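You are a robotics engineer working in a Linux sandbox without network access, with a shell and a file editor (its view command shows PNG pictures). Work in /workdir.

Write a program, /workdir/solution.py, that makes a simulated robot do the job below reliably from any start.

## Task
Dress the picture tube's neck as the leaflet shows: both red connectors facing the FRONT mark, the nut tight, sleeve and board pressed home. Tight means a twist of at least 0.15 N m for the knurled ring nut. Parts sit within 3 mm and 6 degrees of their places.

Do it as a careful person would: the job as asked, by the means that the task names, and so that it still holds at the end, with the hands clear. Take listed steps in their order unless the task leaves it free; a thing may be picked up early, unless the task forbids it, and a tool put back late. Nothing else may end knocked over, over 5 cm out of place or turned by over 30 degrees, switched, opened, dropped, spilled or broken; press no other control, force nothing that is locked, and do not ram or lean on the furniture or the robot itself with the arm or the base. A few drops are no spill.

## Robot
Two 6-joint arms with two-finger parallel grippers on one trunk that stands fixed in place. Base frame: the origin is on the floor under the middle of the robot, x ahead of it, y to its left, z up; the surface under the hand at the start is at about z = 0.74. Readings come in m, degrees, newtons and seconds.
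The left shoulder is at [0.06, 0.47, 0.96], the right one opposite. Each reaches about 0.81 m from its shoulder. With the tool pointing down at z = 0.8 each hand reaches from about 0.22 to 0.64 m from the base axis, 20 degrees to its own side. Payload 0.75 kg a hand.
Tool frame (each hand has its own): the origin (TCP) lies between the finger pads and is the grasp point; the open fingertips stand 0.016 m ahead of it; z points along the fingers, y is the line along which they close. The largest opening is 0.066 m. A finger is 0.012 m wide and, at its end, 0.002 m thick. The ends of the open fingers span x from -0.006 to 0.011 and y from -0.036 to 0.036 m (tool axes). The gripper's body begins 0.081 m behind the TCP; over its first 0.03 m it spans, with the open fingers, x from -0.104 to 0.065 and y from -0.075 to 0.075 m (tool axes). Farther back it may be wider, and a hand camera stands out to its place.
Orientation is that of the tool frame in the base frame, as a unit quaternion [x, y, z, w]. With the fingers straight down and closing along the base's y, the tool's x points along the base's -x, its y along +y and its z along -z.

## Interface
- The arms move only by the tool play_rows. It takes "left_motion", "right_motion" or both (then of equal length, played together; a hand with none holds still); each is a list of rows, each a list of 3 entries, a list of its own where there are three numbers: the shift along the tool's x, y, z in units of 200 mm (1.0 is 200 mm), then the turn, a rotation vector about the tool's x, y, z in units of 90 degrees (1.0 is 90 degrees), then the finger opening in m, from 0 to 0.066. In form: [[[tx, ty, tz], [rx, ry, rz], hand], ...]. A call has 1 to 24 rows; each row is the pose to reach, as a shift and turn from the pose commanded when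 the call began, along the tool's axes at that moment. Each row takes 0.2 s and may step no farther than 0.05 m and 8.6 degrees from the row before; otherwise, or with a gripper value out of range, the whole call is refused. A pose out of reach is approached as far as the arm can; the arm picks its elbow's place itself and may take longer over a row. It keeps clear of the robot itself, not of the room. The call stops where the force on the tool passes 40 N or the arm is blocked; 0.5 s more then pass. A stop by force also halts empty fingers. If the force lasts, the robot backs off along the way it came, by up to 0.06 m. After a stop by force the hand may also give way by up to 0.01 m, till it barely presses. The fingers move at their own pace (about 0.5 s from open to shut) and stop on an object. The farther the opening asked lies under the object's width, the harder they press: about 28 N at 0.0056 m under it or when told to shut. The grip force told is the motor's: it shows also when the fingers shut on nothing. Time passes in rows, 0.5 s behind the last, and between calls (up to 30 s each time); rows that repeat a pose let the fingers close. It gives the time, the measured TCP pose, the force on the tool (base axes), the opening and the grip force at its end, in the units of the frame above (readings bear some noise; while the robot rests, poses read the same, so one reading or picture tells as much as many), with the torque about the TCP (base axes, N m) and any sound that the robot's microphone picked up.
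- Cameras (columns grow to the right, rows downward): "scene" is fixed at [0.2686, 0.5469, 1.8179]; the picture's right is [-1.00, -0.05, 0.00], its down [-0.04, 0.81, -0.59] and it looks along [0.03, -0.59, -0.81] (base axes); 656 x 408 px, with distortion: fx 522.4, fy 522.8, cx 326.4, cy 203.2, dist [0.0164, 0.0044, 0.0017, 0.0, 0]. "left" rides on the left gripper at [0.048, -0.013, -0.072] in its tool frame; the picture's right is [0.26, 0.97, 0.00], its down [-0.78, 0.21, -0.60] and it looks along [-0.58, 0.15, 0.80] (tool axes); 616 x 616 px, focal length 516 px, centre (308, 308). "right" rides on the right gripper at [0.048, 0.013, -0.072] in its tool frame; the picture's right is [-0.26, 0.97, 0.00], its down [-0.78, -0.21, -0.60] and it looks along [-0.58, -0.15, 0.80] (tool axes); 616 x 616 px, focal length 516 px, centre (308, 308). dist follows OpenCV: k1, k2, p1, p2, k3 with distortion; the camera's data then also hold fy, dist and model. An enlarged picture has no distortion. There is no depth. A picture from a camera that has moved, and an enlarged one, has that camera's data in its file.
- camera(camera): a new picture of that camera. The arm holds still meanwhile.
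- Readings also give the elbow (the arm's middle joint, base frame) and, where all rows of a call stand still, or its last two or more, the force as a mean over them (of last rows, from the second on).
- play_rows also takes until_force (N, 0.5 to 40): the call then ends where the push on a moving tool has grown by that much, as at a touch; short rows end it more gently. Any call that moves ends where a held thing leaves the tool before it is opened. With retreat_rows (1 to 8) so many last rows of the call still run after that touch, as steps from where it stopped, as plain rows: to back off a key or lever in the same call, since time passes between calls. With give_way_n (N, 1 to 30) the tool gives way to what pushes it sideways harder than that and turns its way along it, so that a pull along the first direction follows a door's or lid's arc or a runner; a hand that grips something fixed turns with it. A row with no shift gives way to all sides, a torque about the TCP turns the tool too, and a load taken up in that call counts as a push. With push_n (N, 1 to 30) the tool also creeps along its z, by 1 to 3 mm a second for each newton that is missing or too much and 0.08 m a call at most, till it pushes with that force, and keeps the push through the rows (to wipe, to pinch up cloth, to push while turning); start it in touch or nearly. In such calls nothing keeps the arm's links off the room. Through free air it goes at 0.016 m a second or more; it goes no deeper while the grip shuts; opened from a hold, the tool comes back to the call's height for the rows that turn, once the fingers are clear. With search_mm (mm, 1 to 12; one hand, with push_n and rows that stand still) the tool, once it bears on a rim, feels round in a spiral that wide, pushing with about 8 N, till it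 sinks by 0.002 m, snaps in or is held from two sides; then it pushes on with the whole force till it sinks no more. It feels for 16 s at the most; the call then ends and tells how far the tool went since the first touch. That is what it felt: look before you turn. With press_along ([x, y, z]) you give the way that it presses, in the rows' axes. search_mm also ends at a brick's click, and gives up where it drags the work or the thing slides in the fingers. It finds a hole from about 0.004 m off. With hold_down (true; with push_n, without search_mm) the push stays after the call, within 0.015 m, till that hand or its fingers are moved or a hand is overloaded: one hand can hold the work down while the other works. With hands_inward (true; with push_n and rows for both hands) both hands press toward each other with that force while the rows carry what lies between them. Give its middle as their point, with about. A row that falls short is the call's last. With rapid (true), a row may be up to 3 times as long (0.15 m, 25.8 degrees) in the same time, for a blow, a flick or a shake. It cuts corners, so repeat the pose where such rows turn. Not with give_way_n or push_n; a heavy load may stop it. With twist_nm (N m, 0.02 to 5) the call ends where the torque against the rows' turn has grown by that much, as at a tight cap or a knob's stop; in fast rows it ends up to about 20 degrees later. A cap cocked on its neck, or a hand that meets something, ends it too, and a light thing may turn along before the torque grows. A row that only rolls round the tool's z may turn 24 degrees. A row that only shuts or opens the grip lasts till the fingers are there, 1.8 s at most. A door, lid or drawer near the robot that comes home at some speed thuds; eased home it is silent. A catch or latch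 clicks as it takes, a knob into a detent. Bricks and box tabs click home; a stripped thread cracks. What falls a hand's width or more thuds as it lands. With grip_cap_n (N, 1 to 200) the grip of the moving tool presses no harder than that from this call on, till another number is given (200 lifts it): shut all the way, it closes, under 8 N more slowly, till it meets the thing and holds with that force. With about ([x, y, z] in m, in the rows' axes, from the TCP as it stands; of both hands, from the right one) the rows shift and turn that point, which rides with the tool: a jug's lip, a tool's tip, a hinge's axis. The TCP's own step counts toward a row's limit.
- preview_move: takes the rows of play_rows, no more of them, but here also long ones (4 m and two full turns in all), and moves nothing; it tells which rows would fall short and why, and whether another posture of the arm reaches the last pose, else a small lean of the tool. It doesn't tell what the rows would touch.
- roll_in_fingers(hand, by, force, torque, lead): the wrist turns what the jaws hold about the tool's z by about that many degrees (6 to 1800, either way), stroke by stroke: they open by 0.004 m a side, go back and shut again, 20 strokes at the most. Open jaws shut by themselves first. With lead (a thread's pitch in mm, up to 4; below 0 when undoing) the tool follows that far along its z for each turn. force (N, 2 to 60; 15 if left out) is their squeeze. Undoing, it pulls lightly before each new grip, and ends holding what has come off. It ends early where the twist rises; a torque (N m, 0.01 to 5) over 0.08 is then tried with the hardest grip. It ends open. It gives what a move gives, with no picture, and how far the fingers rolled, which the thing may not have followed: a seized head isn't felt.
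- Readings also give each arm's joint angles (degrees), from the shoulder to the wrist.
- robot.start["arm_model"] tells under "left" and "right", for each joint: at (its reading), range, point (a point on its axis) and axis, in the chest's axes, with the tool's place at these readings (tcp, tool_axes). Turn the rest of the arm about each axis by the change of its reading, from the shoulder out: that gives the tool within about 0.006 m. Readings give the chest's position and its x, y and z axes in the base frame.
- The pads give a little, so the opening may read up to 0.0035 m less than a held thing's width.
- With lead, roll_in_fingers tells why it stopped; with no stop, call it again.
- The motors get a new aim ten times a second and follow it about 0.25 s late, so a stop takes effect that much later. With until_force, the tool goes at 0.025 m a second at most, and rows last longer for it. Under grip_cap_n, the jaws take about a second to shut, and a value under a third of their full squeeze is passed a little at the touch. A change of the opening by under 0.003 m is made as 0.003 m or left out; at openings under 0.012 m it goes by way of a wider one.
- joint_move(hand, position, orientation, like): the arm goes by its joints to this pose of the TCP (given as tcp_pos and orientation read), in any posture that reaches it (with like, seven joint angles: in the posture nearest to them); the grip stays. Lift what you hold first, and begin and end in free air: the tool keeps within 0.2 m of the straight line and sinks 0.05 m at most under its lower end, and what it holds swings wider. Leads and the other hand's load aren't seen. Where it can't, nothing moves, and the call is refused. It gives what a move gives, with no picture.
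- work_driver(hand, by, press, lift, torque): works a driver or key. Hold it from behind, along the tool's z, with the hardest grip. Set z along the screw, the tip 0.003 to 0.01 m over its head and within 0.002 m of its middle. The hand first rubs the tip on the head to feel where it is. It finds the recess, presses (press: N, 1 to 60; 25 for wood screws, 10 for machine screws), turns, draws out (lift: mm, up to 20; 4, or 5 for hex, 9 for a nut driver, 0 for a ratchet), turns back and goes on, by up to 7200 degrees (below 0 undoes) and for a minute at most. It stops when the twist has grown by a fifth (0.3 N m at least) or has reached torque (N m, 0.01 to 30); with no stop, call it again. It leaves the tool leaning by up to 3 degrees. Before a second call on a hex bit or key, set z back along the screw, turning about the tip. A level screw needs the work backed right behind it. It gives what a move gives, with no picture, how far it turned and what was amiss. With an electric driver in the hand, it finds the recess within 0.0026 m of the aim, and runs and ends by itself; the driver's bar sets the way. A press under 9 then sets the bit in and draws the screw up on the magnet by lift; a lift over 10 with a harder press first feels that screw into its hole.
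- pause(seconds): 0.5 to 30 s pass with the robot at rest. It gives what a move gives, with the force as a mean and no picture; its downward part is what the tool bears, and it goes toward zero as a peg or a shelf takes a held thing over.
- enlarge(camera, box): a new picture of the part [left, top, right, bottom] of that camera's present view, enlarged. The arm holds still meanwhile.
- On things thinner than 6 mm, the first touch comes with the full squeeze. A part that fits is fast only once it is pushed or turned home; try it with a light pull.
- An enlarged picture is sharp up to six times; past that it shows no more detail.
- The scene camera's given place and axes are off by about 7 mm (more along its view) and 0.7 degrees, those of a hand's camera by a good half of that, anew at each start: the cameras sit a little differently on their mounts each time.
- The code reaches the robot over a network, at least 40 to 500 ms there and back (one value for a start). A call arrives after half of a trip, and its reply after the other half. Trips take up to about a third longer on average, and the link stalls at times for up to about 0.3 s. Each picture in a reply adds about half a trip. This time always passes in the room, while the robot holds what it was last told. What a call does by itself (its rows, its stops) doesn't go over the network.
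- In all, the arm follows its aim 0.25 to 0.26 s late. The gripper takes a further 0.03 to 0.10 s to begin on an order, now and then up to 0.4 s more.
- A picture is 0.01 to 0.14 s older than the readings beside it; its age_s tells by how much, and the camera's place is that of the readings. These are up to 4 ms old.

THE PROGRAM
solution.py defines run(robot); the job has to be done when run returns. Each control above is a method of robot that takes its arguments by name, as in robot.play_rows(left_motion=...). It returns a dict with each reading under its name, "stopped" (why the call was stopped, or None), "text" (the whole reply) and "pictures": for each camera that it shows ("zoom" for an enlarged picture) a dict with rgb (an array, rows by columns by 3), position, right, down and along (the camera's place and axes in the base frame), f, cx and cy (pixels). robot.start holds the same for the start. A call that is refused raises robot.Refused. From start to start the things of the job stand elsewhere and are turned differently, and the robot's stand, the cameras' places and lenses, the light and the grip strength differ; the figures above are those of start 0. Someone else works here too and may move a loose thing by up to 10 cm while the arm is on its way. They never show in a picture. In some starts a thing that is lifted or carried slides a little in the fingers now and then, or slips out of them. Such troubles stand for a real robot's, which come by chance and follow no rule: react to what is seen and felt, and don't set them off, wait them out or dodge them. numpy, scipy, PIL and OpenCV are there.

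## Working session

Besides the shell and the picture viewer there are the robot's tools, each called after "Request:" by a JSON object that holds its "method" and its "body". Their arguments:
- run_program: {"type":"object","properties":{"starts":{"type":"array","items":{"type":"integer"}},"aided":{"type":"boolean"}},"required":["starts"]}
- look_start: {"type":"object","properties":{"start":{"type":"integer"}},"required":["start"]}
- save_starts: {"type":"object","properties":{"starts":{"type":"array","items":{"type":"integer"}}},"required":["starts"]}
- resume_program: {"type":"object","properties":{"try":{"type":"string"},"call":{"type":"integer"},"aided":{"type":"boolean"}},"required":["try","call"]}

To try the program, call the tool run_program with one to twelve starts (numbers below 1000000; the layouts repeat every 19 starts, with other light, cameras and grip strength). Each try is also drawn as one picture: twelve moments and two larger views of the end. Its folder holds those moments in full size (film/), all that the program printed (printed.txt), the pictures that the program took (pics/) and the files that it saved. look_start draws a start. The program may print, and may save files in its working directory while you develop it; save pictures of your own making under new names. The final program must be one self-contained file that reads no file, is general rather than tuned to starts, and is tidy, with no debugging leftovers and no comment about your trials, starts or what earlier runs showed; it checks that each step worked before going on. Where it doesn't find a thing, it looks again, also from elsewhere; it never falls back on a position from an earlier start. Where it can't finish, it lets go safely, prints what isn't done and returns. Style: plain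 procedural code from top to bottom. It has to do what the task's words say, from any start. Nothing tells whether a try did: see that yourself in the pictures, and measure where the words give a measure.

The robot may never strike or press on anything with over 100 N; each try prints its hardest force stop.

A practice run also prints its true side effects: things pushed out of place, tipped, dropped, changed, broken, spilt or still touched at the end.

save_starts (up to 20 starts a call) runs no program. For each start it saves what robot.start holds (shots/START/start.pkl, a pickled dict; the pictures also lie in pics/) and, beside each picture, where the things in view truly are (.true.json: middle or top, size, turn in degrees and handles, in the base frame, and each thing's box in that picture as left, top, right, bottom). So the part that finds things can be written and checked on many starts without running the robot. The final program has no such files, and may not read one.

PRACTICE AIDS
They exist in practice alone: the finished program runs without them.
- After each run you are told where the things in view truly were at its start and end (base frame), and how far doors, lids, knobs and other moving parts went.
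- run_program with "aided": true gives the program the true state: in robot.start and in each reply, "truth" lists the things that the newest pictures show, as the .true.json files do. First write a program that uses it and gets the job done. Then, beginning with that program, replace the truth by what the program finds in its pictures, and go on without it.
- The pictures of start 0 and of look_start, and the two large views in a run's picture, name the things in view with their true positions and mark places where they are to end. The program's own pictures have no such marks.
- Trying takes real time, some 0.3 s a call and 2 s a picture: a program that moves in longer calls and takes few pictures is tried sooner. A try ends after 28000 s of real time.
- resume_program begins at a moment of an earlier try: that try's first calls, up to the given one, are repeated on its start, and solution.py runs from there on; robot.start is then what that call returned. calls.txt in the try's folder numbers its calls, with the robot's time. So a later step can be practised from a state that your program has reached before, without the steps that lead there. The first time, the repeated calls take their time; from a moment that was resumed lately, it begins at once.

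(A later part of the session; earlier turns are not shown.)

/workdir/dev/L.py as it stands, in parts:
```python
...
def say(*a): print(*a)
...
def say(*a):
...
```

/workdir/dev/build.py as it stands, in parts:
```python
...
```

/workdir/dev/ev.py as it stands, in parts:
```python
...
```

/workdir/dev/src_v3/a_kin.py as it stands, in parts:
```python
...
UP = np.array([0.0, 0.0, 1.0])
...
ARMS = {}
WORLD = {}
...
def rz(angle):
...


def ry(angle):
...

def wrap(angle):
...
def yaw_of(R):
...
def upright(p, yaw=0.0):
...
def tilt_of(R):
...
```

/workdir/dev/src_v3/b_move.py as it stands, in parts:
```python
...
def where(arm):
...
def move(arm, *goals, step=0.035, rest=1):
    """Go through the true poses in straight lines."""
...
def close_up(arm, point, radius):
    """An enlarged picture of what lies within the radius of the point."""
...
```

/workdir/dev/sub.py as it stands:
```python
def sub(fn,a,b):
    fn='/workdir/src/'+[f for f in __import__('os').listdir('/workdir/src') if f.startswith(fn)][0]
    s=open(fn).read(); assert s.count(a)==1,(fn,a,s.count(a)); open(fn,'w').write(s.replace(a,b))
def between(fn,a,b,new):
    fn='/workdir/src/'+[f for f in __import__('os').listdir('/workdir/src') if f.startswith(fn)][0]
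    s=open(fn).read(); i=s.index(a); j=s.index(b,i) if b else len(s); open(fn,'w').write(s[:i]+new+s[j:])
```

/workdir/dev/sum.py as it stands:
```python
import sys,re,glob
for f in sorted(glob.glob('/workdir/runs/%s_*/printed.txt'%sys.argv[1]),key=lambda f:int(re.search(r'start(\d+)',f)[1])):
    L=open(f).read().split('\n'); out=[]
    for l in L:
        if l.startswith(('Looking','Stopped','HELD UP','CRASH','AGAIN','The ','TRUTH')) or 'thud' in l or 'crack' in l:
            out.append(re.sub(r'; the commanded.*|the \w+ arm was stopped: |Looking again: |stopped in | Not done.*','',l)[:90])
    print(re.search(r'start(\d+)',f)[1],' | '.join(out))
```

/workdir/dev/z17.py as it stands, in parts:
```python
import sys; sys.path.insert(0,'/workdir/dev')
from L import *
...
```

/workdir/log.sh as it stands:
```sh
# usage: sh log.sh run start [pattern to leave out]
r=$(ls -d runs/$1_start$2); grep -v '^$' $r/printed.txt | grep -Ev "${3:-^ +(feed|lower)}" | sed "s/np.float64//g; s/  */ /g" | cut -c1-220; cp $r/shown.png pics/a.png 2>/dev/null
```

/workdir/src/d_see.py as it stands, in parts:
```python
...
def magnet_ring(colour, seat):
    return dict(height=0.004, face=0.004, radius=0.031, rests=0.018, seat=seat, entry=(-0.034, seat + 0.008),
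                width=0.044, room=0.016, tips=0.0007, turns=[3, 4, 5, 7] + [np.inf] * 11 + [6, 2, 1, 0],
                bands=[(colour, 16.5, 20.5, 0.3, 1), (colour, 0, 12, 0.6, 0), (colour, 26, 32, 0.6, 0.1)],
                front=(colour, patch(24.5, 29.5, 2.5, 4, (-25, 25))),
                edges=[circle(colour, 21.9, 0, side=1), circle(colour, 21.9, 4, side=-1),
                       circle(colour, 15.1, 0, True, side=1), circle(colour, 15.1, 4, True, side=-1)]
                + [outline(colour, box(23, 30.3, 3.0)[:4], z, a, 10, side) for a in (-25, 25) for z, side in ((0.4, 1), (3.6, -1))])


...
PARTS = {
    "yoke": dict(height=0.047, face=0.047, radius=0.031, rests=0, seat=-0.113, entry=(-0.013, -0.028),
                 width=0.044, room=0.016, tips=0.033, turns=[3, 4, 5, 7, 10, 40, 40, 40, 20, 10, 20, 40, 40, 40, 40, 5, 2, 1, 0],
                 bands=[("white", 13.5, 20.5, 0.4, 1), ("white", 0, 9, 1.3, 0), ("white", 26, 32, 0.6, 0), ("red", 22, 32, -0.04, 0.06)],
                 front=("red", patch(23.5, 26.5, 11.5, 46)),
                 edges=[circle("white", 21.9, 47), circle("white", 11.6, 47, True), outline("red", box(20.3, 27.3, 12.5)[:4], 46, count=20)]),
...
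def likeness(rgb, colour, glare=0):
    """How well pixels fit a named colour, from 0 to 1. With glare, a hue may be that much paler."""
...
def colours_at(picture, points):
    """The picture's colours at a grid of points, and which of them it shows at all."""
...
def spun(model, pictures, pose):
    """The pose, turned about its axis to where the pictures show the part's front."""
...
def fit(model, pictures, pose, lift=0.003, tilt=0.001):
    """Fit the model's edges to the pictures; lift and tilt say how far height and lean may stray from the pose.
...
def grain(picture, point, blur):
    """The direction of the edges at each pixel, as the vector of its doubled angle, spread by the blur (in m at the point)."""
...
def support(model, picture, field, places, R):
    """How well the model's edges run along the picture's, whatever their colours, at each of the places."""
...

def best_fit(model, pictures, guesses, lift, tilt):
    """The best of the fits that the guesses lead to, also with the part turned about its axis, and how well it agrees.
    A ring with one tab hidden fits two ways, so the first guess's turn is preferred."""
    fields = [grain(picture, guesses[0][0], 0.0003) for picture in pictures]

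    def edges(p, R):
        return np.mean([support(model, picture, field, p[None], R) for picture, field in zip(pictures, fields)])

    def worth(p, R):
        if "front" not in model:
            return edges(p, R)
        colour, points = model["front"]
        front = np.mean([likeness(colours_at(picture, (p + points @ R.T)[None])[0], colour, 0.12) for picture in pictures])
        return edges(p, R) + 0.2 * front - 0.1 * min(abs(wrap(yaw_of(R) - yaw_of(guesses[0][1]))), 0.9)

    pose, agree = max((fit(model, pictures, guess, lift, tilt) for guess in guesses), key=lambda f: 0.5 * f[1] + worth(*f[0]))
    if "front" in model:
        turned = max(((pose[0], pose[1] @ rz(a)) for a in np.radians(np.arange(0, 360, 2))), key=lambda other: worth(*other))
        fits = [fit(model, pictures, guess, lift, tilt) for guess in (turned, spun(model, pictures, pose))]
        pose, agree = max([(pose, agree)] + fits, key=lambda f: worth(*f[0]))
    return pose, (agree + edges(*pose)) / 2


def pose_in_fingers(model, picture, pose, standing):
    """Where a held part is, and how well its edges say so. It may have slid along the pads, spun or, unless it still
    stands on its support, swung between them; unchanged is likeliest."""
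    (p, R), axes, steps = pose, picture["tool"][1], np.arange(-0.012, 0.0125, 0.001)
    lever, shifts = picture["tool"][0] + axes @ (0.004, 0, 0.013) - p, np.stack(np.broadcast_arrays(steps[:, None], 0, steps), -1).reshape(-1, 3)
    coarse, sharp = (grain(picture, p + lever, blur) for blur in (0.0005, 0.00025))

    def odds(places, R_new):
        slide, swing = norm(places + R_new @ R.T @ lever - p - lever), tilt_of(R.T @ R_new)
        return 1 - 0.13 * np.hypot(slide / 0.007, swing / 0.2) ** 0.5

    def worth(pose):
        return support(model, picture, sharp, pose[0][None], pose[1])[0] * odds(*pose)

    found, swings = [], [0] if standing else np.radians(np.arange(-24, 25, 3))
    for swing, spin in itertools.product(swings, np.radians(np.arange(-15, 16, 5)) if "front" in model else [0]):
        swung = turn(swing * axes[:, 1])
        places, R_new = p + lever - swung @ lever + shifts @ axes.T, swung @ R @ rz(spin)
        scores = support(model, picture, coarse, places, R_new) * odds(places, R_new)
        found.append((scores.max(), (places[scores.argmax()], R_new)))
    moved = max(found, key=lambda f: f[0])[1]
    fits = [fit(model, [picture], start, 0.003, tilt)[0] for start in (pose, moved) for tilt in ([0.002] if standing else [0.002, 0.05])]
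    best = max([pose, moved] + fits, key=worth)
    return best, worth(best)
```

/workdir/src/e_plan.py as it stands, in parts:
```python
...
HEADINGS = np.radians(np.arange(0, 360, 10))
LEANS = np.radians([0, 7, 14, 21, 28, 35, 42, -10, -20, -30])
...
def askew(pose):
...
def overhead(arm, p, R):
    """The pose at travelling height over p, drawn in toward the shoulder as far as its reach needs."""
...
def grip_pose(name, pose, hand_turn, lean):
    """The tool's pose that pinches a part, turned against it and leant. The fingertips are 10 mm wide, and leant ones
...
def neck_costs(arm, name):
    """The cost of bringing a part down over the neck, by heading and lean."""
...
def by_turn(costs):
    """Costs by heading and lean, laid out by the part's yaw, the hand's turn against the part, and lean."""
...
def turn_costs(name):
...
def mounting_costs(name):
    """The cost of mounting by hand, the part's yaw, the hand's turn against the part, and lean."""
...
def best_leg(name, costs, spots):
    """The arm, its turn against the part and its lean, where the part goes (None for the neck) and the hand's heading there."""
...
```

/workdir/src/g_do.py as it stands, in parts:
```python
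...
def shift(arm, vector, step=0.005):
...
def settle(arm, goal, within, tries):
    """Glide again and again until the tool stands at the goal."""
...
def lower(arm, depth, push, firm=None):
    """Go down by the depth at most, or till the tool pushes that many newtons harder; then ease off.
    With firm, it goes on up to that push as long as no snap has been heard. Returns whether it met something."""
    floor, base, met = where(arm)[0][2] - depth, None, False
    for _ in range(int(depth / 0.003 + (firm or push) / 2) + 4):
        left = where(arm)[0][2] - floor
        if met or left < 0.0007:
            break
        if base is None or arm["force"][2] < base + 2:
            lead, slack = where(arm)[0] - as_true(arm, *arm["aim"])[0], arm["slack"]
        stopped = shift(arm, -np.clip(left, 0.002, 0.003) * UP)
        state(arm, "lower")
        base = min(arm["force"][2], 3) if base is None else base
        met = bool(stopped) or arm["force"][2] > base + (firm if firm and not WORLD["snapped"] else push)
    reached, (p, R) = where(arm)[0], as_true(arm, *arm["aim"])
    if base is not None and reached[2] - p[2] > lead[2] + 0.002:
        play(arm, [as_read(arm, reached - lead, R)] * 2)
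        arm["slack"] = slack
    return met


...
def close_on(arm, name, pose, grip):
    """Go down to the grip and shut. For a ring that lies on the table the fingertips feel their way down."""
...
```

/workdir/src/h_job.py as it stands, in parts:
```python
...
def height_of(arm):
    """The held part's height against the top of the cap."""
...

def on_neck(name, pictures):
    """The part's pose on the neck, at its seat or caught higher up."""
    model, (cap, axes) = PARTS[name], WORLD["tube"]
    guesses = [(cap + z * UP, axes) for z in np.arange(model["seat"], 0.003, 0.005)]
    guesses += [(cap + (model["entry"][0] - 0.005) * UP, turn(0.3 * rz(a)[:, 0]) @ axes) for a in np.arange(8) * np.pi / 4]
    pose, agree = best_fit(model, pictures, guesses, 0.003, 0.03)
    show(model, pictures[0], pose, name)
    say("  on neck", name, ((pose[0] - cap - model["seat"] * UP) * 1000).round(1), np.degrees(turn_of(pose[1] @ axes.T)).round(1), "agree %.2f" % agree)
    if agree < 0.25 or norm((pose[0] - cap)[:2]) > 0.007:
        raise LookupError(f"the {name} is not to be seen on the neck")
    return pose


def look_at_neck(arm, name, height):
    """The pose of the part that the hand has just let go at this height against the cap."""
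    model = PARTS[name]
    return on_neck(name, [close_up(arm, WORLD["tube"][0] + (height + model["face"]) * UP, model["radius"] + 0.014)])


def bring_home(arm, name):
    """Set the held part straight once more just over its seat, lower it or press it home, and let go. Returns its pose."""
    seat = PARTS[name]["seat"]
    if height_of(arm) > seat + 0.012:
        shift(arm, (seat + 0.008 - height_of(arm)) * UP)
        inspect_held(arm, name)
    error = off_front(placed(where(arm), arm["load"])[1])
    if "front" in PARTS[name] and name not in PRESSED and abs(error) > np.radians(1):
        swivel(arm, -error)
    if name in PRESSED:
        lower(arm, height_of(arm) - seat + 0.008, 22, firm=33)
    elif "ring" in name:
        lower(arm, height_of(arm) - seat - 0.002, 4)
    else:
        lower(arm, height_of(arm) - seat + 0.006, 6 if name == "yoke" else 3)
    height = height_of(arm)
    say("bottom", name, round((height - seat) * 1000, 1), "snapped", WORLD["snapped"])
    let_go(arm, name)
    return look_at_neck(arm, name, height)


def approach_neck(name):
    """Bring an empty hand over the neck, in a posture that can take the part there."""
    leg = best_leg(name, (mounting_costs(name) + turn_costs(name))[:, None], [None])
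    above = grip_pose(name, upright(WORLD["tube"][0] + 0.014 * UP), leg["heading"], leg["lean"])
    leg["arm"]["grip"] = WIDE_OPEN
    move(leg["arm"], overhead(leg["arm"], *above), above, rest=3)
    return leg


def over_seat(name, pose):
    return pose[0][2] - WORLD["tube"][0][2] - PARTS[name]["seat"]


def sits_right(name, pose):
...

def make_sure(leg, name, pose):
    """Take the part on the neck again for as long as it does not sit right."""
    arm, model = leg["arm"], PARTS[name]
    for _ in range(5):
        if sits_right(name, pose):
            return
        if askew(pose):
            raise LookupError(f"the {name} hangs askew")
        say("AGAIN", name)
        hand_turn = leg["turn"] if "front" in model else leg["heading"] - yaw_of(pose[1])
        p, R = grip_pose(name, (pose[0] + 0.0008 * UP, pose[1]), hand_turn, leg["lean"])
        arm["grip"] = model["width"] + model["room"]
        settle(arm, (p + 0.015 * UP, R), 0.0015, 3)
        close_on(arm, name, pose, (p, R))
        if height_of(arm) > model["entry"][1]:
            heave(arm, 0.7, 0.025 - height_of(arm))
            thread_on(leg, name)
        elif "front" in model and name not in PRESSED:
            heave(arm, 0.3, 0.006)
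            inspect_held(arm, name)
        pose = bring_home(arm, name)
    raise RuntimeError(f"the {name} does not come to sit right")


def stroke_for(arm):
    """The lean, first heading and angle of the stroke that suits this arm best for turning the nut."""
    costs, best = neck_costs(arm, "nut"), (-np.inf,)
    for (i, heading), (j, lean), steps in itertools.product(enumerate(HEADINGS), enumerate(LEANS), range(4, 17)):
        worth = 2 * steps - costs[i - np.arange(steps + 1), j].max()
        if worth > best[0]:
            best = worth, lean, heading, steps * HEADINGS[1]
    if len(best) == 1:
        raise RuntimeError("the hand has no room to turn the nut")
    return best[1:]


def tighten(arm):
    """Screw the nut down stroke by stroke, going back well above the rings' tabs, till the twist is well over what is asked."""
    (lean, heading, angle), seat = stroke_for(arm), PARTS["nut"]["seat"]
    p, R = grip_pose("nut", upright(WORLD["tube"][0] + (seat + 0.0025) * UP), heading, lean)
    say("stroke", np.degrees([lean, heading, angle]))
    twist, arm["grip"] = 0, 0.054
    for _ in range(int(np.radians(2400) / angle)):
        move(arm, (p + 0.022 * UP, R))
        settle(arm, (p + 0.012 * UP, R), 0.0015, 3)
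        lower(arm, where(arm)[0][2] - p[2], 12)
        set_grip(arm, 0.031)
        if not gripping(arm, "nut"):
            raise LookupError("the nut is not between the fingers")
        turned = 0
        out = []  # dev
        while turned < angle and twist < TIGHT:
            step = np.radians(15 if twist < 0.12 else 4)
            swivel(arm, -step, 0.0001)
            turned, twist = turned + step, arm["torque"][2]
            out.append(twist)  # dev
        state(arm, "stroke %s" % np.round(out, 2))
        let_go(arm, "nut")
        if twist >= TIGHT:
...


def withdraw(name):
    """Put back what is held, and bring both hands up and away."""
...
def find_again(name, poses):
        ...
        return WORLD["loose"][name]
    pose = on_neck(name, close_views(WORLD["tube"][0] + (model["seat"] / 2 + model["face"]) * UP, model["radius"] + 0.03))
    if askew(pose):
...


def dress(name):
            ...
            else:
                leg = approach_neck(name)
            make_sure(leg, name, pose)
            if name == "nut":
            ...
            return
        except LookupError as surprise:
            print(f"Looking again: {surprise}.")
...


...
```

```bash
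cd /workdir && cp -r src dev/src_v4 && cat > /tmp/e1.py <<'E'
import sys; sys.path.insert(0,'/workdir/dev')
from sub import *
between('d','def best_fit(','def pose_in_fingers(','''def best_fit(model, pictures, guesses, lift, tilt, spin=np.pi):
    """The best of the fits that the guesses lead to, also with the part turned about its axis by up to the spin,
    and how well it agrees. A ring with one tab hidden fits two ways, so the first guess's turn is preferred."""
    fields = [grain(picture, guesses[0][0], 0.0003) for picture in pictures]

    def edges(p, R):
        return np.mean([support(model, picture, field, p[None], R) for picture, field in zip(pictures, fields)])

    def worth(p, R):
        if "front" not in model:
            return edges(p, R)
        (colour, points), turned = model["front"], abs(wrap(yaw_of(R) - yaw_of(guesses[0][1])))
        front = np.mean([likeness(colours_at(picture, (p + points @ R.T)[None])[0], colour, 0.12) for picture in pictures])
        return edges(p, R) + 0.2 * front - 0.1 * min(turned, 0.9) - (turned > spin)

    pose, agree = max((fit(model, pictures, guess, lift, tilt) for guess in guesses), key=lambda f: 0.5 * f[1] + worth(*f[0]))
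    if "front" in model:
        scanned = max(((pose[0], pose[1] @ rz(a)) for a in np.radians(np.arange(0, 360, 2))), key=lambda other: worth(*other))
        fits = [fit(model, pictures, guess, lift, tilt) for guess in (scanned, spun(model, pictures, pose))]
        pose, agree = max([(pose, agree)] + fits, key=lambda f: worth(*f[0]))
    return pose, (agree + edges(*pose)) / 2


''')
sub('g','if base is not None and reached[2] - p[2] > lead[2] + 0.002:','if met or base is not None and reached[2] - p[2] > lead[2] + 0.002:')
sub('h','''def on_neck(name, pictures):
    """The part's pose on the neck, at its seat or caught higher up."""''','''def on_neck(name, pictures, spin):
    """The part's pose on the neck, at its seat or caught higher up, and turned from FRONT by up to the spin."""''')
sub('h','guesses, 0.003, 0.03)','guesses, 0.003, 0.03, spin)')
between('h','def look_at_neck(','def bring_home(','''def look_at_neck(arm, name, height):
    """The pose of the part that the hand has just let go at this height against the cap."""
    model, (p, R) = PARTS[name], where(arm)
    face = WORLD["tube"][0] + (height + model["face"]) * UP
    if tilt_of(R @ ry(np.pi)) > 0.15:
        shift(arm, (face - p) - R[:, 2] * (face - p)[2] / R[2, 2])
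    return on_neck(name, [close_up(arm, face, model["radius"] + 0.014)], 0.45)


''')
sub('h','height_of(arm) - seat - 0.002, 4)','height_of(arm) - seat - 0.006, 4)')
sub('d','entry=(-0.034, seat + 0.008)','entry=(-0.034, seat + 0.009)')
between('h','def approach_neck(','def over_seat(','''def approach_neck(name, pose):
    """Bring an empty hand over the neck, in a posture that can take the part there and set it right."""
    withdraw(name)
    costs = mounting_costs(name) + turn_costs(name)
    if "front" in PARTS[name]:
        costs += by_turn([neck_costs(arm, name) for arm in ARMS.values()])[:, [round(yaw_of(pose[1]) / HEADINGS[1])]]
    leg = best_leg(name, costs[:, None], [None])
    if "front" not in PARTS[name]:
        leg["turn"] = leg["heading"] - yaw_of(pose[1])
    above = grip_pose(name, upright(WORLD["tube"][0] + 0.014 * UP, yaw_of(pose[1])), leg["turn"], leg["lean"])
    leg["arm"]["grip"] = PARTS[name]["width"] + PARTS[name]["room"]
    move(leg["arm"], overhead(leg["arm"], *above), above, rest=3)
    return leg


''')
between('h','def make_sure(','        close_on(arm, name, pose, (p, R))','''def make_sure(name, pose):
    """Take the part on the neck again for as long as it does not sit right."""
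    model = PARTS[name]
    for _ in range(5):
        if sits_right(name, pose):
            return
        if askew(pose):
            raise LookupError(f"the {name} hangs askew")
        say("AGAIN", name)
        leg = approach_neck(name, pose)
        arm, (p, R) = leg["arm"], grip_pose(name, (pose[0] + 0.0015 * UP, pose[1]), leg["turn"], leg["lean"])
        settle(arm, (p + 0.015 * UP, R), 0.0015, 3)
''')
between('h','def stroke_for(','        settle(arm, (p + 0.012 * UP, R), 0.0015, 3)','''def best_stroke():
    """The arm, and the lean, first heading and angle of the stroke, that suit best for turning the nut."""
    best = (-np.inf,)
    for arm in ARMS.values():
        costs = neck_costs(arm, "nut")
        for (i, heading), (j, lean), steps in itertools.product(enumerate(HEADINGS), enumerate(LEANS), range(4, 17)):
            worth = 2 * steps - costs[i - np.arange(steps + 1), j].max()
            if worth > best[0]:
                best = worth, arm, lean, heading, steps * HEADINGS[1]
    if len(best) == 1:
        raise RuntimeError("no hand has room to turn the nut")
    return best[1:]


def tighten():
    """Screw the nut down stroke by stroke, with the fingertips clear of the rings, till the twist is well over what is asked."""
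    withdraw("nut")
    (arm, lean, heading, angle), seat = best_stroke(), PARTS["nut"]["seat"]
    p, R = grip_pose("nut", upright(WORLD["tube"][0] + (seat + 0.003 + 0.0025 * np.sin(lean)) * UP), heading, lean)
    say("stroke", np.degrees([lean, heading, angle]))
    twist, arm["grip"] = 0, 0.054
    move(arm, overhead(arm, p + 0.06 * UP, R), (p + 0.06 * UP, R))
    for _ in range(int(np.radians(2400) / angle)):
        move(arm, (p + 0.022 * UP, R))
''')
sub('h','model["radius"] + 0.03))','model["radius"] + 0.03), np.pi)')
between('h','''            else:
                leg = approach_neck(name)''','''        except LookupError as surprise''','''            make_sure(name, pose)
            if name == "nut":
                tighten()
            return withdraw(name)
''')
E
python3 /tmp/e1.py; sed -n '/^def withdraw/,/^def run/p' src/h_job.py
```

```text
def withdraw(name):
    """Put back what is held, and bring both hands up and away."""
    for arm in ARMS.values():
        holds = arm["load"] is not None and gripping(arm, name)
        if where(arm)[0][2] < WORLD["table"] + TRAVEL - 0.02 or arm["load"]:
            if not holds:
                set_grip(arm, max(arm["opening"], PARTS[name]["width"] + 0.008))
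            heave(arm, 0.3, 0.03)
            move(arm, *way_out(arm, *where(arm)))
        if holds:
            set_down(arm, name, *WORLD["put_back"])
        arm["load"] = None
        park(arm)


def find_again(name, poses):
    """Look for the part on the table, else on the neck. Returns its pose there; one that hangs askew counts as loose."""
    model = PARTS[name]
    withdraw(name)
    WORLD["loose"].pop(name, None)
    find_parts(survey(poses), [part for part in PARTS if part not in WORLD["done"] + [name]])
    find_stray(name, WORLD["pictures"])
    if name in WORLD["loose"]:
        return WORLD["loose"][name]
    pose = on_neck(name, close_views(WORLD["tube"][0] + (model["seat"] / 2 + model["face"]) * UP, model["radius"] + 0.03), np.pi)
    if askew(pose):
        enter(name, pose)
    return pose


def dress(name):
    """Mount one part. After a surprise, look for it again and go on from where it is."""
    WORLD["snapped"] = False
    for attempt in range(8):
        try:
            if attempt or name not in WORLD["loose"]:
                pose = find_again(name, SURVEY if attempt % 2 else OTHER_SURVEY)
            if name in WORLD["loose"]:
                leg = fetch(name)
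                thread_on(leg, name)
                pose = bring_home(leg["arm"], name)
            make_sure(name, pose)
            if name == "nut":
                tighten()
            return withdraw(name)
        except LookupError as surprise:
            print(f"Looking again: {surprise}.")
            trouble(name, surprise)  # dev
    raise RuntimeError(f"the {name} could not be mounted")


def run(robot):
```

```bash
cd /workdir && python3 dev/build.py dev && python3 -m pyflakes solution.py 2>/dev/null | head
```

```text
1581 lines
```

Request:
{"method": "run_program", "body": {"starts": [61,67,68,69,70,71,72,73,74,75,80,87], "aided": true}}

```text
start 61: the program ran to its end; ended at 1422 s after 763 calls; force stops 0; side effects: none; picture: runs/042_start61/film.png
truly, at the start (base frame, m): deflection yoke middle [0.581, 0.093, 0.763], turned 124.0 degrees; purity ring middle [0.503, -0.33, 0.76], turned -95.0 degrees; four-pole ring middle [0.55, -0.204, 0.76], turned -130.0 degrees; six-pole ring middle [0.526, -0.268, 0.76], turned -105.0 degrees; magnet sleeve middle [0.482, 0.218, 0.756], turned -32.0 degrees; knurled ring nut middle [0.3, -0.16, 0.745], turned -156.0 degrees; neck board middle [0.291, 0.197, 0.754], turned -118.0 degrees
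truly, at the end (base frame, m): deflection yoke middle [0.458, -0.011, 0.856], turned -89.0 degrees; purity ring middle [0.455, -0.01, 0.891], turned -90.0 degrees; four-pole ring middle [0.455, -0.01, 0.895], turned -89.0 degrees; six-pole ring middle [0.455, -0.01, 0.899], turned -90.0 degrees; magnet sleeve middle [0.458, -0.01, 0.896], turned -13.0 degrees; knurled ring nut middle [0.458, -0.01, 0.907], turned -76.0 degrees; neck board middle [0.458, -0.01, 0.949], turned -91.0 degrees

start 67: the program ran to its end; ended at 1034 s after 610 calls; force stops 0; side effects: none; picture: runs/042_start67/film.png
truly, at the start (base frame, m): deflection yoke middle [0.482, -0.102, 0.763], turned 124.0 degrees; purity ring middle [0.368, -0.388, 0.76], turned -98.0 degrees; four-pole ring middle [0.419, -0.264, 0.76], turned -133.0 degrees; six-pole ring middle [0.393, -0.326, 0.76], turned -108.0 degrees; magnet sleeve middle [0.511, 0.055, 0.756], turned -116.0 degrees; knurled ring nut middle [0.268, -0.266, 0.745], turned 175.0 degrees; neck board middle [0.234, 0.044, 0.754], turned -119.0 degrees; peg board middle [0.396, -0.327, 0.752], turned -113.0 degrees
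truly, at the end (base frame, m): deflection yoke middle [0.359, -0.06, 0.856], turned -90.0 degrees; purity ring middle [0.355, -0.06, 0.891], turned -90.0 degrees; four-pole ring middle [0.354, -0.06, 0.895], turned -89.0 degrees; six-pole ring middle [0.354, -0.06, 0.899], turned -90.0 degrees; magnet sleeve middle [0.358, -0.06, 0.896], turned -116.0 degrees; knurled ring nut middle [0.358, -0.06, 0.907], turned 163.0 degrees; neck board middle [0.358, -0.06, 0.949], turned -90.0 degrees; peg board middle [0.398, -0.325, 0.752], turned -112.0 degrees

start 68: the program ran to its end; ended at 1307 s after 802 calls; force stops 0; side effects: none; picture: runs/042_start68/film.png
truly, at the start (base frame, m): deflection yoke middle [0.505, 0.081, 0.763], turned 83.0 degrees; four-pole ring middle [0.538, -0.294, 0.76], turned -104.0 degrees; six-pole ring middle [0.544, -0.361, 0.76], turned -79.0 degrees; magnet sleeve middle [0.545, 0.246, 0.756], turned -61.0 degrees; knurled ring nut middle [0.523, -0.206, 0.745], turned 29.0 degrees; neck board middle [0.366, 0.073, 0.754], turned -131.0 degrees
truly, at the end (base frame, m): six-pole ring middle [0.504, -0.06, 0.899], turned -88.0 degrees; magnet sleeve middle [0.508, -0.06, 0.896], turned -30.0 degrees; knurled ring nut middle [0.508, -0.06, 0.907], turned -36.0 degrees; neck board middle [0.508, -0.06, 0.949], turned -91.0 degrees

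start 69: the program ran to its end; ended at 1165 s after 717 calls; force stops 0; side effects: none; picture: runs/042_start69/film.png
truly, at the start (base frame, m): deflection yoke middle [0.501, -0.043, 0.763], turned 48.0 degrees; purity ring middle [0.475, -0.324, 0.76], turned -87.0 degrees; four-pole ring middle [0.502, -0.193, 0.76], turned -122.0 degrees; six-pole ring middle [0.489, -0.259, 0.76], turned -97.0 degrees; magnet sleeve middle [0.364, 0.238, 0.756], turned -32.0 degrees; knurled ring nut middle [0.351, -0.147, 0.745], turned 146.0 degrees; neck board middle [0.25, 0.109, 0.754], turned 179.0 degrees
truly, at the end (base frame, m): deflection yoke middle [0.359, -0.01, 0.856], turned -91.0 degrees; purity ring middle [0.355, -0.01, 0.891], turned -91.0 degrees; four-pole ring middle [0.354, -0.01, 0.895], turned -101.0 degrees; six-pole ring middle [0.355, -0.008, 0.899], turned -120.0 degrees; magnet sleeve middle [0.358, -0.01, 0.896], turned -15.0 degrees; knurled ring nut middle [0.358, -0.01, 0.907], turned 132.0 degrees; neck board middle [0.358, -0.01, 0.949], turned -90.0 degrees

start 70: the program ran to its end; ended at 1181 s after 687 calls; force stops 1, the hardest at 40 N; side effects: none; picture: runs/042_start70/film.png
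truly, at the start (base frame, m): deflection yoke middle [0.415, 0.09, 0.763], turned 56.0 degrees; purity ring middle [0.429, -0.404, 0.76], turned -86.0 degrees; four-pole ring middle [0.454, -0.272, 0.76], turned -121.0 degrees; six-pole ring middle [0.442, -0.339, 0.76], turned -96.0 degrees; magnet sleeve middle [0.256, 0.155, 0.756], turned -112.0 degrees; knurled ring nut middle [0.322, -0.274, 0.745], turned 107.0 degrees; neck board middle [0.252, 0.075, 0.754], turned -93.0 degrees
truly, at the end (base frame, m): deflection yoke middle [0.359, -0.11, 0.856], turned -88.0 degrees; purity ring middle [0.355, -0.11, 0.891], turned -89.0 degrees; four-pole ring middle [0.354, -0.11, 0.895], turned -90.0 degrees; six-pole ring middle [0.354, -0.11, 0.899], turned -91.0 degrees; magnet sleeve middle [0.358, -0.11, 0.896], turned -43.0 degrees; knurled ring nut middle [0.358, -0.11, 0.907], turned 90.0 degrees; neck board middle [0.358, -0.11, 0.949], turned -90.0 degrees; peg board middle [0.447, -0.339, 0.752], turned -101.0 degrees

start 71: the program ran to its end; ended at 1623 s after 953 calls; force stops 0; side effects: none; picture: runs/042_start71/film.png
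truly, at the start (base frame, m): deflection yoke middle [0.536, -0.193, 0.763], turned 84.0 degrees; purity ring middle [0.502, -0.42, 0.76], turned -66.0 degrees; four-pole ring middle [0.481, -0.287, 0.76], turned -101.0 degrees; six-pole ring middle [0.492, -0.354, 0.76], turned -76.0 degrees; magnet sleeve middle [0.523, 0.198, 0.756], turned 30.0 degrees; knurled ring nut middle [0.267, -0.243, 0.745], turned -120.0 degrees; neck board middle [0.3, 0.175, 0.754], turned -125.0 degrees
truly, at the end (base frame, m): deflection yoke middle [0.408, -0.06, 0.856], turned -90.0 degrees; four-pole ring middle [0.404, -0.06, 0.895], turned -91.0 degrees; six-pole ring middle [0.404, -0.06, 0.899], turned -91.0 degrees; magnet sleeve middle [0.408, -0.06, 0.896], turned -14.0 degrees; knurled ring nut middle [0.408, -0.06, 0.907], turned 6.0 degrees; neck board middle [0.408, -0.06, 0.949], turned -89.0 degrees; peg board middle [0.495, -0.353, 0.752], turned -81.0 degrees

start 72: the program ran to its end; ended at 1085 s after 698 calls; force stops 0; side effects: none; picture: runs/042_start72/film.png
truly, at the start (base frame, m): deflection yoke middle [0.317, 0.271, 0.763], turned 91.0 degrees; purity ring middle [0.438, -0.443, 0.76], turned -61.0 degrees; four-pole ring middle [0.405, -0.313, 0.76], turned -96.0 degrees; six-pole ring middle [0.421, -0.379, 0.76], turned -71.0 degrees; magnet sleeve middle [0.37, 0.104, 0.756], turned 8.0 degrees; knurled ring nut middle [0.244, -0.316, 0.745], turned 44.0 degrees; neck board middle [0.298, 0.025, 0.754], turned -84.0 degrees
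truly, at the end (base frame, m): deflection yoke middle [0.359, -0.11, 0.856], turned -89.0 degrees; purity ring middle [0.354, -0.11, 0.891], turned -90.0 degrees; four-pole ring middle [0.354, -0.11, 0.895], turned -89.0 degrees; six-pole ring middle [0.354, -0.11, 0.899], turned -90.0 degrees; magnet sleeve middle [0.358, -0.11, 0.896], turned 7.0 degrees; knurled ring nut middle [0.358, -0.11, 0.907], turned 30.0 degrees; neck board middle [0.358, -0.11, 0.949], turned -90.0 degrees; peg board middle [0.424, -0.378, 0.752], turned -76.0 degrees

start 73: the program ran to its end; ended at 997 s after 666 calls; force stops 0; side effects: none; picture: runs/042_start73/film.png
truly, at the start (base frame, m): deflection yoke middle [0.44, 0.05, 0.763], turned -158.0 degrees; purity ring middle [0.391, -0.406, 0.76], turned -78.0 degrees; four-pole ring middle [0.397, -0.272, 0.76], turned -113.0 degrees; six-pole ring middle [0.394, -0.34, 0.76], turned -88.0 degrees; magnet sleeve middle [0.399, 0.132, 0.756], turned -97.0 degrees; knurled ring nut middle [0.235, -0.318, 0.745], turned -86.0 degrees; neck board middle [0.299, 0.143, 0.754], turned -129.0 degrees; peg board middle [0.397, -0.34, 0.752], turned -93.0 degrees
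truly, at the end (base frame, m): deflection yoke middle [0.358, -0.11, 0.856], turned -90.0 degrees; purity ring middle [0.354, -0.111, 0.891], turned -90.0 degrees; four-pole ring middle [0.354, -0.11, 0.895], turned -90.0 degrees; six-pole ring middle [0.354, -0.11, 0.899], turned -90.0 degrees; magnet sleeve middle [0.358, -0.11, 0.896], turned -64.0 degrees; knurled ring nut middle [0.358, -0.11, 0.907], turned -101.0 degrees; neck board middle [0.358, -0.11, 0.949], turned -91.0 degrees; peg board middle [0.399, -0.338, 0.752], turned -93.0 degrees

start 74: the program ran to its end; ended at 1237 s after 778 calls; force stops 1, the hardest at 40 N; side effects: none; picture: runs/042_start74/film.png
truly, at the start (base frame, m): deflection yoke middle [0.502, -0.156, 0.763], turned -23.0 degrees; purity ring middle [0.414, -0.393, 0.76], turned -110.0 degrees; four-pole ring middle [0.49, -0.283, 0.76], turned -145.0 degrees; six-pole ring middle [0.452, -0.338, 0.76], turned -120.0 degrees; magnet sleeve middle [0.416, 0.013, 0.756], turned -111.0 degrees; knurled ring nut middle [0.3, -0.328, 0.745], turned -165.0 degrees; neck board middle [0.267, -0.035, 0.754], turned -96.0 degrees
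truly, at the end (base frame, m): deflection yoke middle [0.359, -0.16, 0.856], turned -89.0 degrees; purity ring middle [0.354, -0.16, 0.891], turned -90.0 degrees; four-pole ring middle [0.355, -0.16, 0.895], turned -89.0 degrees; six-pole ring middle [0.354, -0.16, 0.899], turned -90.0 degrees; magnet sleeve middle [0.358, -0.16, 0.896], turned -109.0 degrees; knurled ring nut middle [0.358, -0.16, 0.907], turned -174.0 degrees; neck board middle [0.358, -0.16, 0.949], turned -90.0 degrees; peg board middle [0.454, -0.34, 0.752], turned -125.0 degrees

start 75: the program ran to its end; ended at 1551 s after 798 calls; force stops 0; side effects: none; picture: runs/042_start75/film.png
truly, at the start (base frame, m): deflection yoke middle [0.336, 0.135, 0.763], turned 151.0 degrees; purity ring middle [0.46, -0.357, 0.76], turned -73.0 degrees; four-pole ring middle [0.455, -0.223, 0.76], turned -108.0 degrees; six-pole ring middle [0.457, -0.291, 0.76], turned -83.0 degrees; magnet sleeve middle [0.513, 0.193, 0.756], turned -89.0 degrees; knurled ring nut middle [0.356, -0.161, 0.745], turned -16.0 degrees; neck board middle [0.356, 0.277, 0.754], turned -104.0 degrees
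truly, at the end (base frame, m): deflection yoke middle [0.408, -0.011, 0.856], turned -89.0 degrees; purity ring middle [0.405, -0.01, 0.891], turned -88.0 degrees; four-pole ring middle [0.405, -0.01, 0.895], turned -94.0 degrees; six-pole ring middle [0.404, -0.011, 0.899], turned -89.0 degrees; magnet sleeve middle [0.408, -0.01, 0.896], turned -91.0 degrees; knurled ring nut middle [0.408, -0.01, 0.907], turned -89.0 degrees; neck board middle [0.408, -0.01, 0.949], turned -90.0 degrees; peg board middle [0.463, -0.289, 0.752], turned -88.0 degrees

start 80: the program ran to its end; ended at 1177 s after 746 calls; force stops 0; side effects: none; picture: runs/042_start80/film.png
truly, at the start (base frame, m): deflection yoke middle [0.581, 0.093, 0.763], turned 124.0 degrees; purity ring middle [0.503, -0.33, 0.76], turned -95.0 degrees; four-pole ring middle [0.549, -0.205, 0.76], turned -130.0 degrees; six-pole ring middle [0.526, -0.268, 0.76], turned -105.0 degrees; magnet sleeve middle [0.482, 0.218, 0.756], turned -32.0 degrees; knurled ring nut middle [0.3, -0.16, 0.745], turned -156.0 degrees; neck board middle [0.291, 0.196, 0.754], turned -118.0 degrees
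truly, at the end (base frame, m): deflection yoke middle [0.459, -0.011, 0.856], turned -89.0 degrees; purity ring middle [0.455, -0.01, 0.891], turned -92.0 degrees; four-pole ring middle [0.454, -0.01, 0.895], turned -90.0 degrees; six-pole ring middle [0.455, -0.01, 0.899], turned -91.0 degrees; magnet sleeve middle [0.458, -0.01, 0.896], turned -13.0 degrees; knurled ring nut middle [0.458, -0.01, 0.907], turned -80.0 degrees; neck board middle [0.458, -0.01, 0.949], turned -91.0 degrees

start 87: the program ran to its end; ended at 1452 s after 904 calls; force stops 0; side effects: none; picture: runs/042_start87/film.png
truly, at the start (base frame, m): deflection yoke middle [0.505, 0.081, 0.763], turned 83.0 degrees; purity ring middle [0.551, -0.428, 0.76], turned -69.0 degrees; four-pole ring middle [0.538, -0.294, 0.76], turned -104.0 degrees; six-pole ring middle [0.544, -0.361, 0.76], turned -79.0 degrees; magnet sleeve middle [0.545, 0.245, 0.756], turned -61.0 degrees; knurled ring nut middle [0.523, -0.206, 0.745], turned 29.0 degrees; neck board middle [0.366, 0.072, 0.754], turned -131.0 degrees
truly, at the end (base frame, m): deflection yoke middle [0.509, -0.06, 0.856], turned -90.0 degrees; purity ring middle [0.505, -0.06, 0.891], turned -90.0 degrees; four-pole ring middle [0.504, -0.06, 0.895], turned -90.0 degrees; six-pole ring middle [0.504, -0.06, 0.899], turned -89.0 degrees; magnet sleeve middle [0.508, -0.06, 0.896], turned -99.0 degrees; knurled ring nut middle [0.508, -0.06, 0.907], turned -51.0 degrees; neck board middle [0.508, -0.06, 0.949], turned -90.0 degrees
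```

```bash
cd /workdir; python3 dev/sum.py 042 | cut -c1-700; python3 dev/ev.py 042 69 75; sh log.sh 042 69 'settle|feed' | cut -c1-170 | sed -n '/CHECKPOINT green/,/CHECKPOINT nut/p' | grep -v '^ lower'
```

```text
61 HELD UP sleeve -14.4 tilt 0 | HELD UP orange ring -36.0 tilt 1 | The neck is dressed.
67 The neck is dressed.
68 the sleeve is not where it was. | The neck is dressed.
69 HELD UP sleeve -14.1 tilt 0 | HELD UP nut -35.4 tilt 0 | The neck is dressed.
70 row 5 (right hand): the force on the tool passed its limit at 40 N (the readings are from  | TRUTH yoke [0.393, 0.062, 0.775] 56.0 tilt 8 | The neck is dressed.
71 the sleeve is not where it was. | HELD UP sleeve -13.1 tilt 0 | HELD UP sleeve -12.9 tilt 0 | HELD UP sleeve -14.0 tilt 0 | HELD UP sleeve -13.2 tilt 2 | HELD UP sleeve -25.5 tilt 4 | HELD UP sleeve -13.7 tilt 0 | HELD UP sleeve -11.2 tilt 0 | HELD UP orange ring -35.2 tilt 0 | HELD UP blue ring -36.6 tilt 1 | HELD UP blue ring -36.7 tilt 0 | HELD UP blue ring -39.8 tilt 18 | the blue ring has moved in the fingers so that the neck is out of reach. | TRUTH blue ring [0.401, -0.056, 0.963] -90.0 tilt 14 | The neck is dressed.
72 the yoke is not where it was. | TRUTH yoke [0.318, 0.191, 0.763] 91.0 tilt 0 | HELD UP sleeve -12.6 tilt 0 | HELD UP sleeve -13.1 tilt 0 | The neck is dressed.
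73 HELD UP sleeve -23.7 tilt 7 | AGAIN blue ring | The neck is dressed.
74 the yoke is not where it was. | TRUTH yoke [0.526, -0.071, 0.763] -25.0 tilt 0 | row 6 (right hand): the force on the tool passed its limit at 40 N (the readings are from  | TRUTH yoke [0.493, -0.1, 0.82] -25.0 tilt 7 | HELD UP orange ring -35.1 tilt 0 | HELD UP blue ring -35.8 tilt 0 | HELD UP board -0.3 tilt 0 | HELD UP board -0.2 tilt 0 | The neck is dressed.
75 the yoke is not where it was. | TRUTH yoke [0.277, 0.209, 0.763] 154.0 tilt 0 | HELD UP orange ring -36.4 tilt 0 | HELD UP orange ring -35.0 tilt 0 | HELD UP orange ring -36.1 tilt 0 | The neck is dressed.
80 The neck is dressed.
87 the yoke is not where it was. | TRUTH yoke [0.573, 0.135, 0.763] 82.0 tilt 0 | HELD UP sleeve -26.3 tilt 4 | HELD UP orange ring -36.6 tilt 1 | HEARD thud row 7 (left hand): the held thing left the tool | row 7 (left hand): the held thing left the tool | TRUTH board [0.604, 0.135, 0.754] -6.0 tilt 0 | The neck is dressed.
== 69
13 yoke on_neck  | yoke -91
29 orange ring inspect_held  | orange ring -90
36 blue ring inspect_held  | blue ring -90
43 green ring inspect_held  | green ring -90
54 nut on_neck  | blue ring -101 | green ring -120
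59 board inspect_held  | board 89
65 board inspect_held  | board -89
== 75
0 yoke inspect  fit err -34
9 yoke on_neck  | yoke -89
23 orange ring inspect_held  | orange ring -90
36 blue ring inspect_held  | blue ring -91
43 green ring inspect_held  | blue ring -94 | green ring -90
58 board inspect_held  | board 90
64 board inspect_held  | board -89
CHECKPOINT green 665.2
leg nut right lean 14 turn 90 cost 13 None
#45 inspect nut [ 0.8 -0. 0.3] -0.0 agree 0.96
#46 inspect nut [-0.1 0.2 -0.1] 0.0 agree 0.95
#47 held nut [ 7. 0.2 18.6] moved [-0. -0.4 -0.1] [-0. 0. 0.] sure 0.91 open 39.8
#48 held nut [ 7. 0.2 18.6] moved [0. 0. 0.] [ 0. 0. -0.] sure 0.93 open 39.8
#49 held nut [ 7. 0.2 18.6] moved [-0. -0. -0.] [-0. 0. 0.] sure 0.91 open 39.8
#50 held nut [ 7. 0.2 18.6] moved [-0. -0. -0.] [-0. 0. -0.] sure 0.67 open 39.8
HELD UP nut -35.4 tilt 0
#51 held nut [ 7. 0.2 18.6] moved [ 0. -0. 0.] [ 0. -0. -0.] sure 0.90 open 39.8
#52 held nut [ 7. 0.2 18.6] moved [-0. 0. -0.] [-0. 0. -0.] sure 0.68 open 39.8
bottom nut 4.4 snapped False
#53 on neck nut [-0.1 -0. 4.3] [-0.1 0.2 0. ] agree 0.71
stroke [ 7. 140. 160.]
 stroke [ 0.05 0.04 0.02 -0.02 0.03 0.04 0.06 0.04 0.05 0.05 0.06] [ 3.2 -1.3 -23.8] lag [-0.9 -0.3 2.6] 0.5 F [-3. -7. -1.] o 39.6
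 stroke [0.06 0.08 0.01 0.03 0.04 0. 0.04 0.05 0.05 0.04 0.05] [ 3. -1.5 -22.6] lag [ 0.3 -0.3 4.2] 0.4 F [-1. -4. -1.] o 39.3
 stroke [ 0.01 0.02 0.01 0.03 0.02 0.04 0.01 -0.01 0.09 0.05 0.01] [ 2.9 -1.2 -22.8] lag [-1.1 -0.2 2.5] 0.4 F [-4. -8. -1.] o 39.8
 stroke [0.04 0.05 0.04 0.03 0.02 0. 0.01 0.04 0.04 0.07 0.09] [ 3.1 -1.8 -26.9] lag [-1.2 -0.4 -0.2] 0.7 F [-3. -5. -5.] o 39.1
 stroke [ 0.05 0.03 0.05 -0.01 0.05 0.04 0.02 0. 0.07 0.02 0.04] [ 3.8 -1.8 -22.1] lag [0.4 0.1 3. ] 0.1 F [-4. -5. 1.] o 39.8
 stroke [-0.01 0.03 0.01 0.05 0.06 0.02 0.01 0.03 0.06 0.05 0.01] [ 3.1 -1.5 -24.7] lag [-0.7 -0.3 3.9] 0.3 F [-2. -1. 3.] o 38.9
 stroke [0.04 0.04 0.03 0.06 0.08 0.21 0.21 0.23 0.28 0.3 0.3 0.44] [ -0.6 -0.2 -24.4] lag [-0.1 -0.2 2.5] 2.8 F [-1. -4. -1.] o 38.6
#54 on neck nut [ 0. 0.1 -0.4] [0. 0.3 0. ] agree 0.66
CHECKPOINT nut 1019.6
```

```bash
cd /workdir && sh log.sh 042 69 'xxx' | cut -c1-150 | sed -n '/^stroke/,/CHECKPOINT nut/p' | sed -n 8,24p; for s in 70 74; do sh log.sh 042 $s 'xxx' | cut -c1-190 | grep -B9 -A12 'HEARD None stopped'; echo; done
```

```text
 stroke [ 0.05 0.04 0.02 -0.02 0.03 0.04 0.06 0.04 0.05 0.05 0.06] [ 3.2 -1.3 -23.8] lag [-0.9 -0.3 2.6] 0.5 F [-3. -7. -1.] o 39.6
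 lower [ -1.9 1.6 -15.4] lag [ 1.2 -1. 5. ] -0.2 F [-2. -2. 0.] o 52.6
 lower [ -1.7 2.6 -17.5] lag [1.4 0. 5.8] -0.1 F [0. 0. 2.] o 52.6
 lower [ -2.2 2.2 -20.6] lag [ 0.9 -0.4 5.7] -0.1 F [1. 1. 2.] o 52.6
 lower [ -2.1 2. -21.3] lag [ 1. -0.5 7. ] -0.1 F [-0. -1. 1.] o 52.6
 stroke [0.06 0.08 0.01 0.03 0.04 0. 0.04 0.05 0.05 0.04 0.05] [ 3. -1.5 -22.6] lag [ 0.3 -0.3 4.2] 0.4 F [-1. -4. -1.] o 39.3
 lower [ -1.7 3.1 -11.6] lag [-2.1 1.9 6.5] -0.3 F [-0. 0. 1.] o 53.3
 lower [ -2. 3. -14.9] lag [-2.3 1.8 6.2] -0.3 F [0. 1. 2.] o 53.3
 lower [ -1.5 2.8 -17.7] lag [-1.7 1.5 6.5] 0.2 F [-0. -1. 1.] o 53.3
 lower [ -1.9 2.3 -21.8] lag [-2. 1. 5.4] 0.2 F [-1. -2. 0.] o 53.3
 stroke [ 0.01 0.02 0.01 0.03 0.02 0.04 0.01 -0.01 0.09 0.05 0.01] [ 2.9 -1.2 -22.8] lag [-1.1 -0.2 2.5] 0.4 F [-4. -8. -1.] o 39.8
 lower [ -2.1 2.4 -15.2] lag [-2.1 1.1 3. ] 0.2 F [-5. -5. -1.] o 52.6
 lower [ -1.7 3. -16. ] lag [-1.6 1.6 5.3] 0.2 F [1. 2. 2.] o 52.6
 lower [ -1.2 3.6 -17.5] lag [-1.1 2.2 6.7] 0.2 F [ 0. -0. 2.] o 52.6
 lower [ -0.6 4.1 -20.4] lag [-0.4 2.7 6.8] 0.2 F [0. 1. 2.] o 52.6
 lower [ -1.5 2.4 -26.1] lag [-1.2 1. 3.1] 0.2 F [0. 2. 1.] o 52.6
 stroke [0.04 0.05 0.04 0.03 0.02 0. 0.01 0.04 0.04 0.07 0.09] [ 3.1 -1.8 -26.9] lag [-1.2 -0.4 -0.2] 0.7 F [-3. -5. -5.] o 39.1
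found green ring [ 0.443 -0.339 0.756] votes 14.9
found nut [ 0.321 -0.273 0.738] votes 11.2
found board [0.255 0.075 0.738] votes 8.0
CHECKPOINT stock 195.0
leg yoke right lean 21 turn 90 cost 32 None
#0 inspect yoke [ 1.1 -0.9 0.1] 0.5 agree 0.94
#1 inspect yoke [-0.1 0.2 -0.2] -0.1 agree 0.92
#2 held yoke [17.4 3.2 49.3] moved [-0.1 3.6 0.1] [0.3 0. 0.9] sure 0.80 open 49.5
#3 held yoke [17.4 3.2 49.3] moved [ 0. 0. -0.] [-0. -0. -0.] sure 0.87 open 49.5
HEARD None stopped in row 5 (right hand): the force on the tool passed its limit at 40 N (the readings are from after the stop); the commanded pose is now the measured one 221.4
Looking again: the right arm was stopped: stopped in row 5 (right hand): the force on the tool passed its limit at 40 N (the readings are from after the stop); the commanded pose is now the 
TROUBLE ['dress', 'fetch', 'pick', 'move']
CHECKPOINT trouble1 222.7
TRUTH yoke [0.393, 0.062, 0.775] 56.0 tilt 8
#4 held yoke [17.4 3.2 49.3] moved [0. 0. 0.] [0. 0. 0.] sure 0.87 open 49.5
 lower [ 59.2 197.3 -153.3] lag [2.4 4. 5. ] -0.0 F [-6. -8. -0.] o 49.5
 lower [ 59.6 197.1 -153.7] lag [2.7 3.8 7.6] -0.0 F [-4. -5. 0.] o 49.5
 lower [ 60.5 198.3 -154.3] lag [ 3.6 5.1 10. ] -0.0 F [-3. -5. 4.] o 49.5
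found sleeve [0.257 0.155 0.738] votes 6.0
found orange ring [ 0.431 -0.405 0.756] votes 8.2
found blue ring [ 0.457 -0.275 0.756] votes 10.2
found green ring [ 0.443 -0.339 0.756] votes 8.8

found green ring [ 0.455 -0.339 0.758] votes 9.9
found nut [ 0.301 -0.325 0.74 ] votes 8.6
found board [ 0.269 -0.033 0.74 ] votes 6.9
#2stray yoke [ 0.525 -0.069 0.74 ] votes 5.5 [ 0.5265 -0.0686 0.7396] tilt 0 agree 0.79
leg yoke right lean 7 turn 160 cost 15 None
#3 inspect yoke [-0.4 -0.4 0.4] 0.4 agree 0.91
#4 inspect yoke [-0.2 0.1 -0.3] -0.2 agree 0.88
#5 held yoke [ 8.8 0.2 48.2] moved [ 0.2 -0.4 0.1] [0.2 0. 1.3] sure 0.78 open 42.6
#6 held yoke [ 8.8 0.2 48.2] moved [0. 0. 0.] [-0. -0. -0.] sure 0.80 open 42.6
HEARD None stopped in row 6 (right hand): the force on the tool passed its limit at 40 N (the readings are from after the stop); the commanded pose is now the measured one 304.9
Looking again: the right arm was stopped: stopped in row 6 (right hand): the force on the tool passed its limit at 40 N (the readings are from after the stop); the commanded pose is now the 
TROUBLE ['dress', 'fetch', 'pick', 'move']
CHECKPOINT trouble2 306.1
TRUTH yoke [0.493, -0.1, 0.82] -25.0 tilt 7
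#7 held yoke [ 8.8 0.2 48.2] moved [ 0. 0. -0.] [ 0. -0. -0.] sure 0.82 open 42.6
 lower [ 170.9 92.3 -150.4] lag [ 1.8 -0.7 7.8] -0.2 F [-2. -2. 1.] o 42.6
 lower [ 170.3 92.2 -156.3] lag [ 1.2 -0.8 4.9] -0.3 F [-0. -0. -0.] o 42.6
 lower [ 171.2 93. -156.7] lag [ 2.3 -0. 7.5] -0.2 F [ 1. 0. -0.] o 42.6
 lower [ 171.7 93.3 -157.2] lag [ 2.8 0.3 10. ] -0.0 F [-0. -0. 6.] o 42.6
found sleeve [0.417 0.015 0.74 ] votes 3.5
found orange ring [ 0.419 -0.393 0.758] votes 10.1
found blue ring [ 0.493 -0.283 0.758] votes 8.5
```

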